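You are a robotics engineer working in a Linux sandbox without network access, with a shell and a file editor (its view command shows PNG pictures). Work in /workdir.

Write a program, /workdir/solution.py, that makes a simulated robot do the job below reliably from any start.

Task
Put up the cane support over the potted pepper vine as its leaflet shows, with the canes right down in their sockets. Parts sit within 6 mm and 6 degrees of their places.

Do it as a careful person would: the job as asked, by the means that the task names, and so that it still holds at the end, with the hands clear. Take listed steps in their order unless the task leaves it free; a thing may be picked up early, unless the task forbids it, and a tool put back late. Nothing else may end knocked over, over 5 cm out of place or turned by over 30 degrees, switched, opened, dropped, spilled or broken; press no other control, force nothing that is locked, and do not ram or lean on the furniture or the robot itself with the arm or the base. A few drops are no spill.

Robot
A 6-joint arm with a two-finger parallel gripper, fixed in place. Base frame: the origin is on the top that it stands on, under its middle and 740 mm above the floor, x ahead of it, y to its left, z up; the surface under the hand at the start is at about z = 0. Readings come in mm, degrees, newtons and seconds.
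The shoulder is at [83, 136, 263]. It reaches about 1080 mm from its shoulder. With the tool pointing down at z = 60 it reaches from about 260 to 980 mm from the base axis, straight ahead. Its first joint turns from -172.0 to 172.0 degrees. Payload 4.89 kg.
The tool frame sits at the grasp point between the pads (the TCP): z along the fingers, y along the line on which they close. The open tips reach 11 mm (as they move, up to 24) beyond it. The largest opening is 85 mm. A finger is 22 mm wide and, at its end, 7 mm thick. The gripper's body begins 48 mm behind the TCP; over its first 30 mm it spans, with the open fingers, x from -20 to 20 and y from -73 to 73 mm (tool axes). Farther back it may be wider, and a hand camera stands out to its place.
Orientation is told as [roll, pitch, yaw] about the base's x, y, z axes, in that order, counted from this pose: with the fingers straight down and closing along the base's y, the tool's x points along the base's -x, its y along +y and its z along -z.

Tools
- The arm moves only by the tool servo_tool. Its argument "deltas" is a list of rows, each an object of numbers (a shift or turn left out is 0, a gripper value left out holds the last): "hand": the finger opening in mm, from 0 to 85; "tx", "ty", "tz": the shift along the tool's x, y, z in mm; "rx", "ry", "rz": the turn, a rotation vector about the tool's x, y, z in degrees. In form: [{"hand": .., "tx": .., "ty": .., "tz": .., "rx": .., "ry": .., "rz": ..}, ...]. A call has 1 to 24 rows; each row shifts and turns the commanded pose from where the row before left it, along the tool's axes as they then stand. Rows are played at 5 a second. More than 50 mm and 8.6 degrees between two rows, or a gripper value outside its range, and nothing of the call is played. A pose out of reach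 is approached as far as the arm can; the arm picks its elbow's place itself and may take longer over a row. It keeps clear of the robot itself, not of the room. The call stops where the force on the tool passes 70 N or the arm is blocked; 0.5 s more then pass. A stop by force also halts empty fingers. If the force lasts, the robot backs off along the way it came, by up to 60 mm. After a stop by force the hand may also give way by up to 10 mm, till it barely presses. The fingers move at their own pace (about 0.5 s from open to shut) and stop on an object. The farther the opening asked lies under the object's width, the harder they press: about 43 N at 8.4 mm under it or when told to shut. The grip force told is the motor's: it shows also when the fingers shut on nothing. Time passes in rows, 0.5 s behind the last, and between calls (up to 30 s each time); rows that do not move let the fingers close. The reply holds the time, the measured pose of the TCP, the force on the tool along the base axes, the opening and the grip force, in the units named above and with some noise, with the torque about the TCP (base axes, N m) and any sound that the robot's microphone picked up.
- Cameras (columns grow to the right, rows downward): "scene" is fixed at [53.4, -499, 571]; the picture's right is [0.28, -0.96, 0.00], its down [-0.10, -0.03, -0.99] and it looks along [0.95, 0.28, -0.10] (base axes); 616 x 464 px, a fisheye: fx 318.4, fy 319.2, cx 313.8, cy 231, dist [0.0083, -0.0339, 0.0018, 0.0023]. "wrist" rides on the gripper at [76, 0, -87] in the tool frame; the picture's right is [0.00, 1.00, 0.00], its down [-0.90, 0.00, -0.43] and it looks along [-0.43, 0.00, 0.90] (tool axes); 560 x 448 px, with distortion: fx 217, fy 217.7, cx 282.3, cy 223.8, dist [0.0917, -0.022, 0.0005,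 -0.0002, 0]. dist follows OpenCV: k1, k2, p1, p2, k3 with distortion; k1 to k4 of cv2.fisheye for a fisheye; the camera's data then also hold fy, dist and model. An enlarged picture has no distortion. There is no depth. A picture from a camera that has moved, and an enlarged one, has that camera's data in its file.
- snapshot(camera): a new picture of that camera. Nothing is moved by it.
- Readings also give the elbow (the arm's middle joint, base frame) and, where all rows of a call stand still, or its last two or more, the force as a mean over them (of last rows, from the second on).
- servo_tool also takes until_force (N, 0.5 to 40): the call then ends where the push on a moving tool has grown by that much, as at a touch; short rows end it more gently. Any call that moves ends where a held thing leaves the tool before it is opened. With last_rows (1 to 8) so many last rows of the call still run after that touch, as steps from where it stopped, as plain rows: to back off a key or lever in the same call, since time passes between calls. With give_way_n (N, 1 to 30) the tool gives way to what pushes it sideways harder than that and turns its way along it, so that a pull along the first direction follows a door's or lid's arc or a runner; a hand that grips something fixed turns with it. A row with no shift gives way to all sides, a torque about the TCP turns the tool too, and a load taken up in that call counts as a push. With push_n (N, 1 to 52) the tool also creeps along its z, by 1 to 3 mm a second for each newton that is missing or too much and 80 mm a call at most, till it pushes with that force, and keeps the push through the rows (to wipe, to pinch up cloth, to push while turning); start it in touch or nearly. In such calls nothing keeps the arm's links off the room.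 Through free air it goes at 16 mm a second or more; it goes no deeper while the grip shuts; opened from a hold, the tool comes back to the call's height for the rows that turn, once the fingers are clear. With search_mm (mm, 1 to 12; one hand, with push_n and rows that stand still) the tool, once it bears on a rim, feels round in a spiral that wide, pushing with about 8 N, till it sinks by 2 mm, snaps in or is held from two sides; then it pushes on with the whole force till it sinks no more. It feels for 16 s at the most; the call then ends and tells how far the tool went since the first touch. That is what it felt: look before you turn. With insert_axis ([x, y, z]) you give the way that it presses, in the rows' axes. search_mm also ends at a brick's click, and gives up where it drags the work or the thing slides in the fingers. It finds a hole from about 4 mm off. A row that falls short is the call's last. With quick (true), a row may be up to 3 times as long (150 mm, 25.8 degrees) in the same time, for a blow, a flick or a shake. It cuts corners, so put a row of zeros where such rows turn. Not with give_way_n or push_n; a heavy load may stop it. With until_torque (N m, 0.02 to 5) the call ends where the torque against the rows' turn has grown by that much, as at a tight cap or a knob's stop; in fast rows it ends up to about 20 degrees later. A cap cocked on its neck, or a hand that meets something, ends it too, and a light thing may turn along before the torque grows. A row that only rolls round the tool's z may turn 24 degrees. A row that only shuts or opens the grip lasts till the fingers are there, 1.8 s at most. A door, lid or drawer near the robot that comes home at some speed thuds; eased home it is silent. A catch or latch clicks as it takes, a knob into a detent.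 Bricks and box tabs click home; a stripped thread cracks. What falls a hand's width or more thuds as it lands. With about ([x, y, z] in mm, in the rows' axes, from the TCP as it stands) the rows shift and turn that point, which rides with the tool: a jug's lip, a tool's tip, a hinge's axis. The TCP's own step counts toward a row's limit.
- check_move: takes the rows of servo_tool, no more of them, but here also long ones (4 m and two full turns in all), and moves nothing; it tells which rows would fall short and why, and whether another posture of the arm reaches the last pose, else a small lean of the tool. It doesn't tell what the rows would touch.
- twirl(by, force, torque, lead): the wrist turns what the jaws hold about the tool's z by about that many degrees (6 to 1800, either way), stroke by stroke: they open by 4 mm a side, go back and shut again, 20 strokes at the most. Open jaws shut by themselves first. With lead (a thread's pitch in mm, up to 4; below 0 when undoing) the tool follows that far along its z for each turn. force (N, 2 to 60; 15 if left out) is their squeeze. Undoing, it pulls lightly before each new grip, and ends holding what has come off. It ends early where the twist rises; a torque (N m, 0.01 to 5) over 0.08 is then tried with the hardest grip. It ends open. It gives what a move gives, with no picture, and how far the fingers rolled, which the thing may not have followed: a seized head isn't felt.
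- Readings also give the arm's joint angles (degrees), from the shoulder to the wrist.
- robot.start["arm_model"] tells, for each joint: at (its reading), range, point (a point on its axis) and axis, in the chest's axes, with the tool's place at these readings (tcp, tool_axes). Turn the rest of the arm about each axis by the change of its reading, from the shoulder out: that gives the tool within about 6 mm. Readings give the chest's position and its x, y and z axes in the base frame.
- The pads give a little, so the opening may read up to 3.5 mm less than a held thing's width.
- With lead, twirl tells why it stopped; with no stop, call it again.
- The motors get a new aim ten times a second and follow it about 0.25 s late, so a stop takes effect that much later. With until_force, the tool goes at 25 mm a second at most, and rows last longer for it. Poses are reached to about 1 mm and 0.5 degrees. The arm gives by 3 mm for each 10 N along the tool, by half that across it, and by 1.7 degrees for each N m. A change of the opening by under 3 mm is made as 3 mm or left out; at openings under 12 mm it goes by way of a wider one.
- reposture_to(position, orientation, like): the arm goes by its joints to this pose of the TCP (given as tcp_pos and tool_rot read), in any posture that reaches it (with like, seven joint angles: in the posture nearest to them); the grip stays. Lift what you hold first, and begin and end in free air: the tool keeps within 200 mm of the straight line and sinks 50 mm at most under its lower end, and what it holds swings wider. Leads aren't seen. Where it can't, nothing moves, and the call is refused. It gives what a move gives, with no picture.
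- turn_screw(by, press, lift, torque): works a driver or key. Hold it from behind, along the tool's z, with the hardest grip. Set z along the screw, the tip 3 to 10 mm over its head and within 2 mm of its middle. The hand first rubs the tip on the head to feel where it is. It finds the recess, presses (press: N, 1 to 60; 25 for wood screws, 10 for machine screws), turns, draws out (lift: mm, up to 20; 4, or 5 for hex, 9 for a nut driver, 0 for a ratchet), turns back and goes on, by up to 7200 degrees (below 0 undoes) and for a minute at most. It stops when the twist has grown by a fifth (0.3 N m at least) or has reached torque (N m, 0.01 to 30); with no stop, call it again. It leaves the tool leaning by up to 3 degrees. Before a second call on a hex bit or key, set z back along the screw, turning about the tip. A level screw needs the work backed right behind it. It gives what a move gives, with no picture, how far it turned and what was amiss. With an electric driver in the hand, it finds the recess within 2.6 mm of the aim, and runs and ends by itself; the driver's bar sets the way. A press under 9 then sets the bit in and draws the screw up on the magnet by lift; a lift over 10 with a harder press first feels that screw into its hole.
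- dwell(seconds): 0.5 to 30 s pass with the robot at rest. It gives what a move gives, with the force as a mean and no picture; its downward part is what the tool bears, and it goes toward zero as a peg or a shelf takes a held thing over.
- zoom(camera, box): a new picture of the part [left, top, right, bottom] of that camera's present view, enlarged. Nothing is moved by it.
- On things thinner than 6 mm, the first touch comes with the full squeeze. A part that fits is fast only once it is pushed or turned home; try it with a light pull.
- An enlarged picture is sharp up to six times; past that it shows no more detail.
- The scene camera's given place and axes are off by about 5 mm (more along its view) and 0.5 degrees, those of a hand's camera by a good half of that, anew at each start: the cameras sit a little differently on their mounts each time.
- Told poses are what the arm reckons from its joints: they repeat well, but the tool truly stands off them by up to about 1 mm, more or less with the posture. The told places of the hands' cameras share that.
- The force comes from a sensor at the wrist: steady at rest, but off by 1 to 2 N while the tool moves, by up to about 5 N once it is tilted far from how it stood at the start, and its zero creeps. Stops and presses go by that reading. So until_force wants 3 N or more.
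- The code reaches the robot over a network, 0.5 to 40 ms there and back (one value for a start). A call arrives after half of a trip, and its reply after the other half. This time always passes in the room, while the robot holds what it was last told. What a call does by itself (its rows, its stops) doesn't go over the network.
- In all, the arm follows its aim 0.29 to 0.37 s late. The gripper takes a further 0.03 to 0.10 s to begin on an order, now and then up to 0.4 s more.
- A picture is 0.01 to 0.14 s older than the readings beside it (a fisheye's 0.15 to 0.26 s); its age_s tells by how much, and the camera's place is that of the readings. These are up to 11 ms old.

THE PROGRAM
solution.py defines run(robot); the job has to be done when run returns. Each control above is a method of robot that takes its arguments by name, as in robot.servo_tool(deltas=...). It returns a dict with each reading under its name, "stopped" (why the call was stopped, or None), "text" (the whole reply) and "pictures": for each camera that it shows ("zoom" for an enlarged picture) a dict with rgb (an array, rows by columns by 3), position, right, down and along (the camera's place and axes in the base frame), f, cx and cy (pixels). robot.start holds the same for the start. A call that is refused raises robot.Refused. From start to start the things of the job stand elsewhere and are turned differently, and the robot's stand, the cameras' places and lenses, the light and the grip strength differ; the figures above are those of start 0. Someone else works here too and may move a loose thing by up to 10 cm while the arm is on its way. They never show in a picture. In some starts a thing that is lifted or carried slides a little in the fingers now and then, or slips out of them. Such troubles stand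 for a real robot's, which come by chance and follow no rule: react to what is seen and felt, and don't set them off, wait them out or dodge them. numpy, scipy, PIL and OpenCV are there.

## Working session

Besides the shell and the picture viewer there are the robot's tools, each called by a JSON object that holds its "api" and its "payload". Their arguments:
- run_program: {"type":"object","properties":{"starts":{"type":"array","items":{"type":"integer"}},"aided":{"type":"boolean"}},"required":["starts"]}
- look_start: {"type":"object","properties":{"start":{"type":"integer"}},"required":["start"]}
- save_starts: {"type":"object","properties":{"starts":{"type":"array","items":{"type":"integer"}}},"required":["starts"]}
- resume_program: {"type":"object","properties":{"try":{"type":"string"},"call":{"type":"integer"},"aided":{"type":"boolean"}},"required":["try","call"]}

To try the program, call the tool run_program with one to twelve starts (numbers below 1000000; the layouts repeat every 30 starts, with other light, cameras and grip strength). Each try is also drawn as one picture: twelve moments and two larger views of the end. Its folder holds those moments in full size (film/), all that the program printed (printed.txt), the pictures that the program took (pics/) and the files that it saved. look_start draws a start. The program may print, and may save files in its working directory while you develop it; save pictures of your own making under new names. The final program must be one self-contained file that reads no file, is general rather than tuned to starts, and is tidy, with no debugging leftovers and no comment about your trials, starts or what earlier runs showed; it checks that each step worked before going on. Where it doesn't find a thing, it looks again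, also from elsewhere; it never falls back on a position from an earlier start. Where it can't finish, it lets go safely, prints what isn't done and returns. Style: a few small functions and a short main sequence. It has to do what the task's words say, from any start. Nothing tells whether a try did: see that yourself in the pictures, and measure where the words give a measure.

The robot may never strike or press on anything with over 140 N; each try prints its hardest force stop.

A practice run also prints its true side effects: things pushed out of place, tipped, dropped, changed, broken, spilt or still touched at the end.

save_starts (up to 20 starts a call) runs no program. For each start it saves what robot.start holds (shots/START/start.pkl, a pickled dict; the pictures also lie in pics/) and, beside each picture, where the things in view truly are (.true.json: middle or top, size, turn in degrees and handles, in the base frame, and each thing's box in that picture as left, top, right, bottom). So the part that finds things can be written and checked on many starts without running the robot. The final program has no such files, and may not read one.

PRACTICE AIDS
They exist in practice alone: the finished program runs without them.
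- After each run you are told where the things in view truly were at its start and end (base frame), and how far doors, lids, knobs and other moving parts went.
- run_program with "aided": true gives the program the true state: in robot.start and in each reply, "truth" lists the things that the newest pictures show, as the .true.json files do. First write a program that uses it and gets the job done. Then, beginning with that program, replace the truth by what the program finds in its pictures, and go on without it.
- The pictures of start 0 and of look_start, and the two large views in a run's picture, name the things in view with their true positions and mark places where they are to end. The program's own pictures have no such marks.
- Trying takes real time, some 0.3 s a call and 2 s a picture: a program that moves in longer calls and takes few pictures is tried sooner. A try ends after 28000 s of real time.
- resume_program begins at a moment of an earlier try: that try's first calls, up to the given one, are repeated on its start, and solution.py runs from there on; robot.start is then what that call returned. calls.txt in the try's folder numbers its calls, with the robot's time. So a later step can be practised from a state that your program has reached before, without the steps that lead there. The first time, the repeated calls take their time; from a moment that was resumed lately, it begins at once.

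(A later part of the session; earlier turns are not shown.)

View /workdir/pics/m1.png

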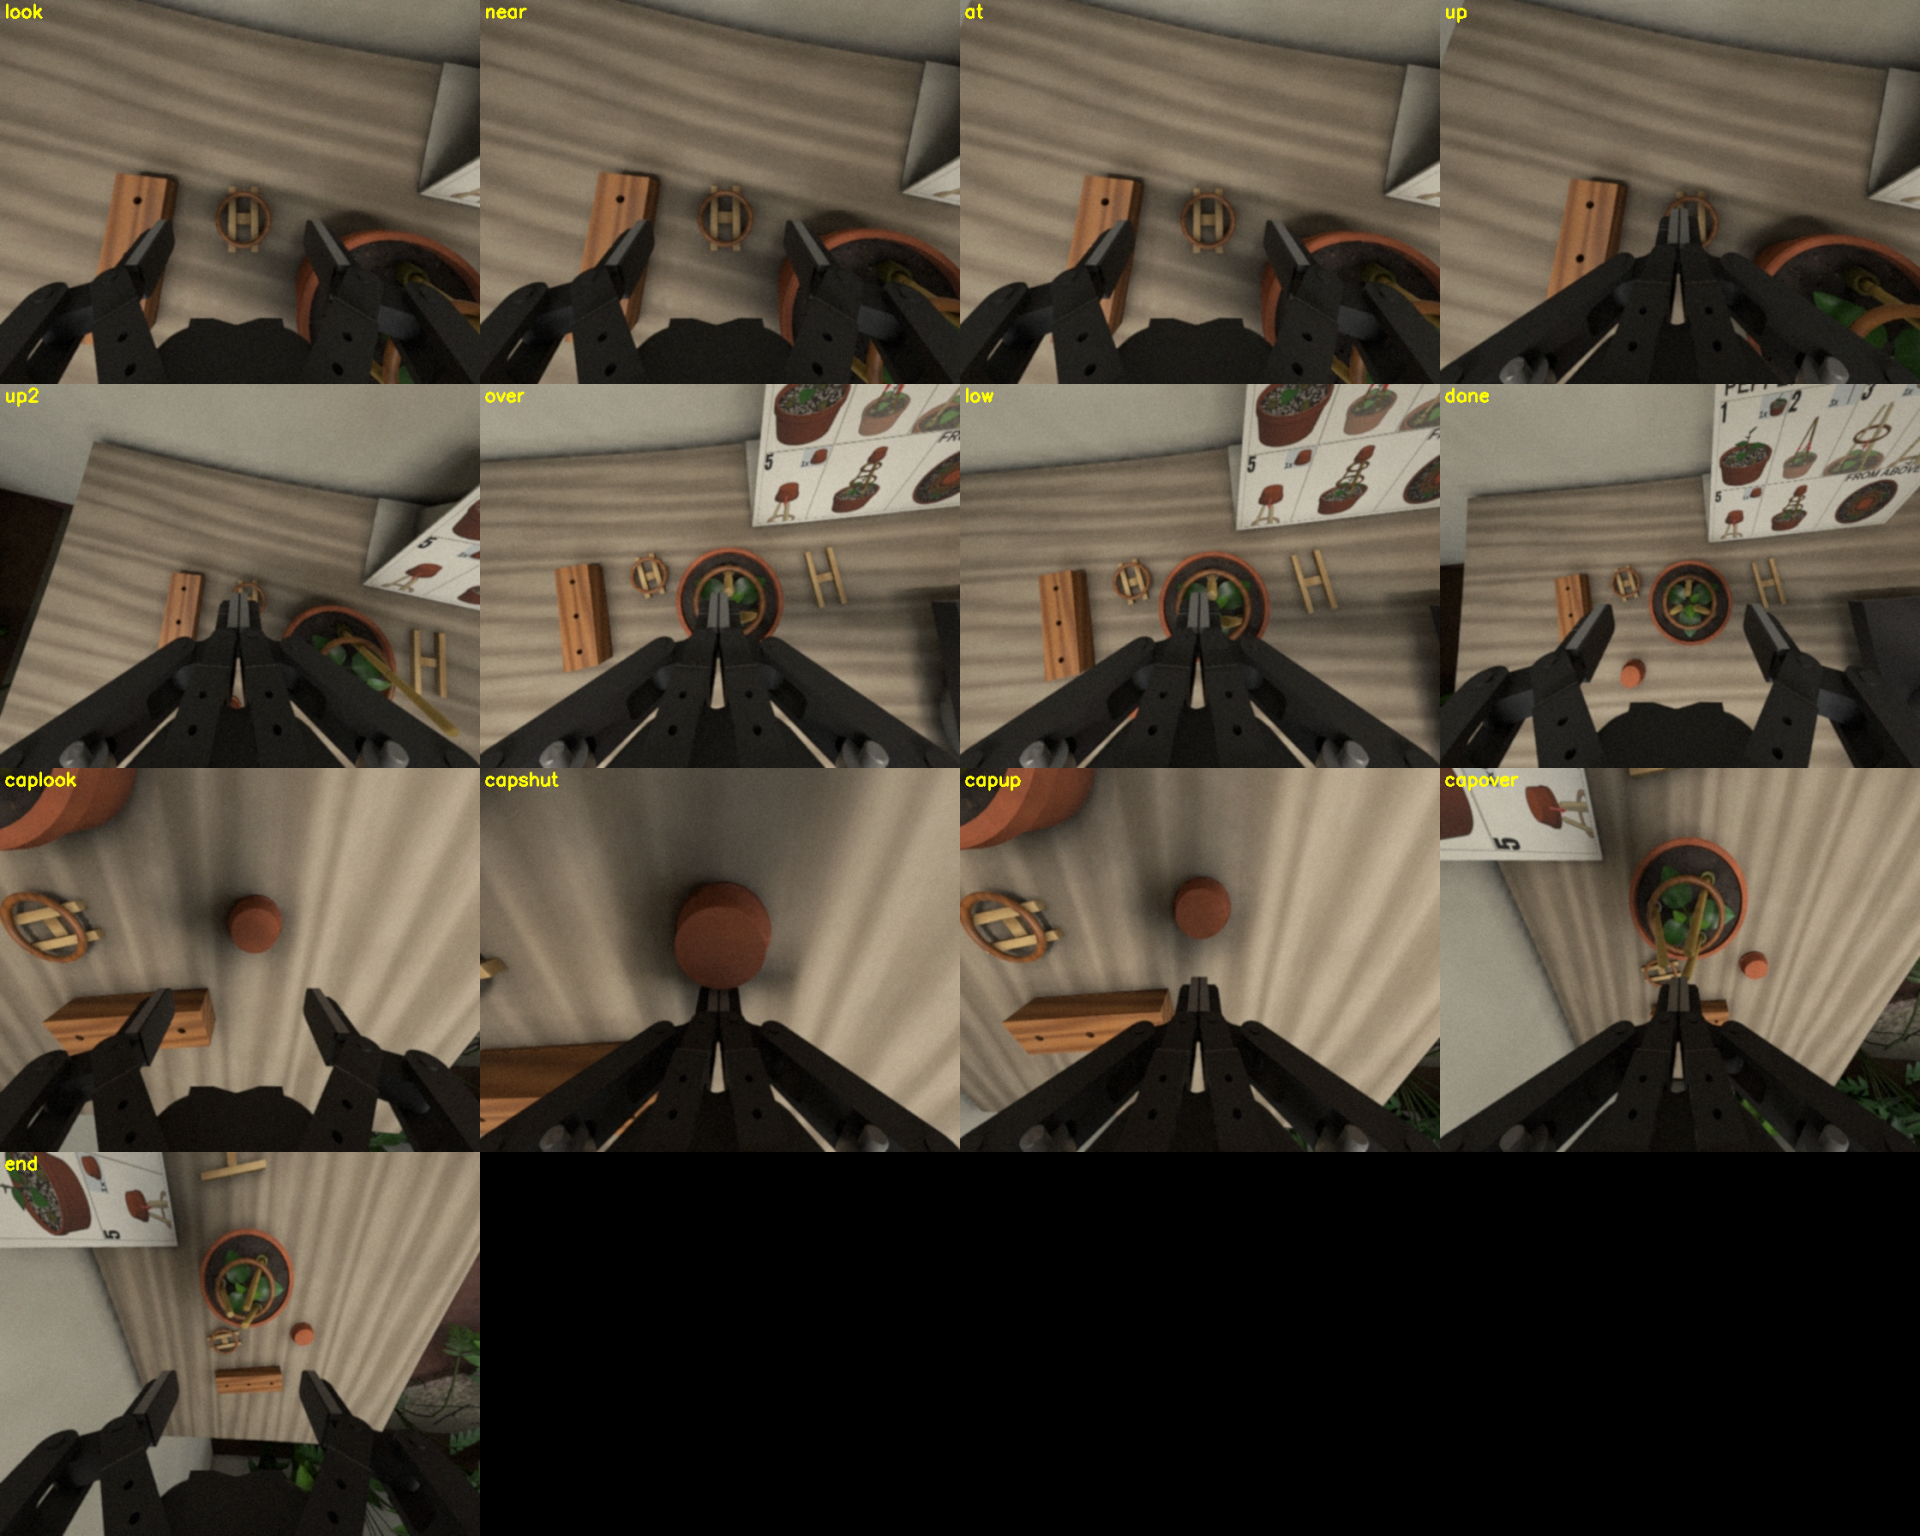

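```bash
cd /workdir; ls; cat lib0.py; cat src/a_core.py src/b_arm.py; nproc; free -g
```

```text
core_t.py
fitlib.py
gv.py
lean.py
lib0.py
meas1.py
meas2.py
mk_rel.sh
mont.py
pics
runs
sh.py
shots
solution.py
src
start0
tr.py
import pickle
import numpy as np, cv2
from scipy.spatial.transform import Rotation as Rot
R0=np.diag([-1.,1,-1])
def rot(roll=0,pitch=0,yaw=0): return Rot.from_euler('xyz',[roll,pitch,yaw],degrees=True).as_matrix()@R0
CAM=np.array([76.,0,-87]); CAM_ALONG=np.array([-0.4309,0,0.9024])
class Arm:
    def __init__(s,robot):
        s.r=robot; s.note(robot.start); s.shots=[]
    def note(s,rep):
        s.rep=rep; s.p=np.array(rep['tcp_pos'],float); s.R=rot(*rep['tool_rot']); return rep
    def rows(s,p,R,step=40,turn=8,p0=None,Ra=None):
        p0=s.p if p0 is None else p0; Ra=s.R if Ra is None else Ra
        rv=Rot.from_matrix(Ra.T@R).as_rotvec(degrees=True)
        n=int(max(1,np.ceil(np.linalg.norm(p-p0)/step),np.ceil(np.linalg.norm(rv)/turn)))
        out=[];Rk=Ra
        for k in range(n):
            d=Rk.T@(p-p0)/n
            out.append(dict(zip(('tx','ty','tz','rx','ry','rz'),map(float,[*d,*(rv/n)]))))
            Rk=Rk@Rot.from_rotvec(rv/n,degrees=True).as_matrix()
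        return out
    def move(s,p,R=None,hand=None,step=40,turn=8,**kw):
        R=s.R if R is None else R
        rows=s.rows(np.array(p,float),R,step,turn)
        if hand is not None: rows[0]['hand']=hand
        for i in range(0,len(rows),24):
            rep=s.note(s.r.servo_tool(deltas=rows[i:i+24],**kw))
            if rep['stopped']: print('STOP',rep['stopped']);break
        return rep
    def hand(s,w): return s.note(s.r.servo_tool(deltas=[{'hand':w}]))
    def shot(s,tag,box=None,cam='wrist'):
        r=s.r.zoom(camera=cam,box=[int(b) for b in box]) if box is not None else s.r.snapshot(camera=cam)
        pic=r['pictures']['zoom' if box is not None else cam]
        s.shots.append(dict(tag=tag,pic=pic,p=s.p,R=s.R,truth=r.get('truth')))
        return pic
    def save(s): pickle.dump(s.shots,open('shots.pkl','wb'))
def project(pic,P):
    d=np.asarray(P,float)-pic['position']
    x,y,z=d@pic['right'],d@pic['down'],d@pic['along']
    x,y=x/z,y/z
    if pic.get('model')=='radial':
        k=pic['dist'];r2=x*x+y*y;g=1+k[0]*r2+k[1]*r2*r2+k[4]*r2**3
        x,y=x*g+2*k[2]*x*y+k[3]*(r2+2*x*x),y*g+k[2]*(r2+2*y*y)+2*k[3]*x*y
    elif pic.get('model')=='fisheye':
        k=pic['dist'];r=np.hypot(x,y);t=np.arctan(r);g=t*(1+k[0]*t**2+k[1]*t**4+k[2]*t**6+k[3]*t**8)/r
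        x,y=x*g,y*g
    return np.stack([pic['f']*x+pic['cx'],pic.get('fy',pic['f'])*y+pic['cy']],-1)
def thing(truth,name): return [t for t in truth if name in t['name']]
def turn(axis,deg): return Rot.from_rotvec(np.array(axis,float)*deg,degrees=True).as_matrix()
class Arm2(Arm):
    def __init__(s,robot):
        super().__init__(robot); s.cp,s.cR=s.p.copy(),s.R.copy()
    def move(s,p,R=None,hand=None,step=40,turn=8,**kw):
        R=s.cR if R is None else R; p=np.array(p,float)
        rows=s.rows(p,R,step,turn,s.cp,s.cR)
        if hand is not None: rows[0]['hand']=hand
        for i in range(0,len(rows),24):
            rep=s.note(s.r.servo_tool(deltas=rows[i:i+24],**kw))
            if rep['stopped']:
                d=(p-s.cp)/np.linalg.norm(p-s.cp);s.cp=s.cp+d*((s.p-s.cp)@d);return rep
        s.cp,s.cR=p,R
        return rep
    def settle(s): return s.note(s.r.dwell(seconds=0.5))
    def st(a,tag): print(tag,a.rep['tcp_pos'],a.rep['tool_rot'],'F',a.rep['ft_force'],a.rep['wrist_torque'],a.rep['width'],a.rep['grip_force'],(a.rep['stopped'] or '')[:30])
    def truth(s,*names):
        T=s.r.snapshot(camera='wrist')['truth']
        return [(x['name'][:7],x['centre'],x['tilt'],x['yaw'],x['foot_top_z']) for x in T if any(n in x['name'] for n in names)]
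"""Puts up the cane support over the pepper vine: three canes, large hoop, small hoop, cap.

Lengths are in mm, angles in degrees, poses are 4 x 4 matrices in the base frame.
"""
import cv2
import numpy as np
from scipy.ndimage import gaussian_filter, gaussian_filter1d, map_coordinates
from scipy.optimize import least_squares
from scipy.spatial.transform import Rotation

X, Y, Z = np.eye(3)


class Trouble(Exception):
    """A step didn't go as it should."""


# ---------------------------------------------------------------- geometry

def unit(v):
    return v / np.linalg.norm(v, axis=-1, keepdims=True)


def wrap(angle):
    return (angle + 180) % 360 - 180


def heading(angle):
    return np.array([np.cos(np.radians(angle)), np.sin(np.radians(angle)), 0])


def bearing(v):
    return np.degrees(np.arctan2(v[1], v[0]))


def shift(v):
    pose = np.eye(4)
    pose[:3, 3] = v
    return pose


def turn(rotvec):
    pose = np.eye(4)
    pose[:3, :3] = Rotation.from_rotvec(rotvec, degrees=True).as_matrix()
    return pose


def rotvec(pose):
    return Rotation.from_matrix(pose[:3, :3]).as_rotvec(degrees=True)


def apply(pose, points):
    return np.asarray(points, float) @ pose[:3, :3].T + pose[:3, 3]


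def swing(a, b):
    """The shortest rotation vector that takes the direction a to b."""
    axis = np.cross(a, b)
    sine = np.linalg.norm(axis)
    return axis * np.degrees(np.arctan2(sine, a @ b)) / max(sine, 1e-9)


def angle_between(a, b):
    return np.degrees(np.arccos(np.clip(unit(a) @ unit(b), -1, 1)))


def circle(radius, z=0, count=48):
    t = np.linspace(0, 2 * np.pi, count, endpoint=False)
    return np.c_[radius * np.cos(t), radius * np.sin(t), np.full(count, z)]


inv = np.linalg.inv
DOWN = turn(180 * Y)  # the tool's axes with the fingers straight down


def upright(position, yaw):
    return shift(position) @ turn(yaw * Z) @ DOWN


# ---------------------------------------------------------------- the arm

class Arm:
    """Moves the tool and knows where the arm's links are."""

    def __init__(self, robot):
        self.robot = robot
        self.read(robot.start)
        self.aim = self.pose
        model = robot.start["arm_model"]
        point = np.array(model["point"]) + robot.start["chest position"]
        self.hub = point[0]
        self.side_offsets = (point - self.hub) @ model["axis"][1]
        self.upper = np.hypot(*np.cross(point[3] - point[1], model["axis"][1])[[0, 1]] @ np.eye(2)) if False else np.linalg.norm(np.cross(point[3] - point[1], model["axis"][1]))
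        self.fore = np.linalg.norm(point[4] - point[3])
        self.wrist = (point[6] - point[5]) @ -np.array(model["axis"][5])
        self.hand = point[5][2] - self.pose[2, 3]
        self.limits = np.array(model["range"])[[0, 1, 3, 4, 5, 6]]

    def read(self, reply):
        self.reply = reply
        self.width = reply["width"]
        spin = Rotation.from_euler("xyz", reply["tool_rot"], degrees=True)
        self.pose = shift(reply["tcp_pos"]) @ turn(spin.as_rotvec(degrees=True)) @ DOWN
        return reply["stopped"]

    def posture(self, pose):
        """The joint angles for a tool pose, and the points from the elbow to the last joint."""
        last = pose[:3, 3] - self.hand * pose[:3, 2]
        span = max(np.hypot(*(last - self.hub)[:2]), self.side_offsets[6])
        q1 = bearing(last - self.hub) - np.degrees(np.arcsin(self.side_offsets[6] / span))
        ahead, side = heading(q1), heading(q1 + 90)
        link = unit(np.cross(pose[:3, 2], side))
        middle = last - self.wrist * link
        first = middle - (self.side_offsets[5] - self.side_offsets[4]) * side
        out, up = (first - self.hub) @ ahead, first[2] - self.hub[2]
        a, b, c = self.upper, self.fore, np.hypot(out, up)
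        q3, at_shoulder = np.degrees(np.arccos(np.clip(
            [(c * c - a * a - b * b) / (2 * a * b), (a * a + c * c - b * b) / (2 * a * c)], -1, 1)))
        q2 = np.degrees(np.arctan2(out, up)) - at_shoulder
        q4 = q2 + q3 + np.degrees(np.arctan2(link[2], link @ ahead))
        q5 = angle_between(pose[:3, 2], side)
        q6 = np.degrees(np.arctan2(link @ pose[:3, 1], -link @ pose[:3, 0]))
        elbow = (self.hub + self.side_offsets[3] * side
                 + a * (np.sin(np.radians(q2)) * ahead + np.cos(np.radians(q2)) * Z))
        return np.array([q1, q2, q3, q4, q5, q6]), np.array([elbow, first, middle, last])
2
               total        used        free      shared  buff/cache   available
Mem:               3           0           3           0           0           3
Swap:              0           0           0
```

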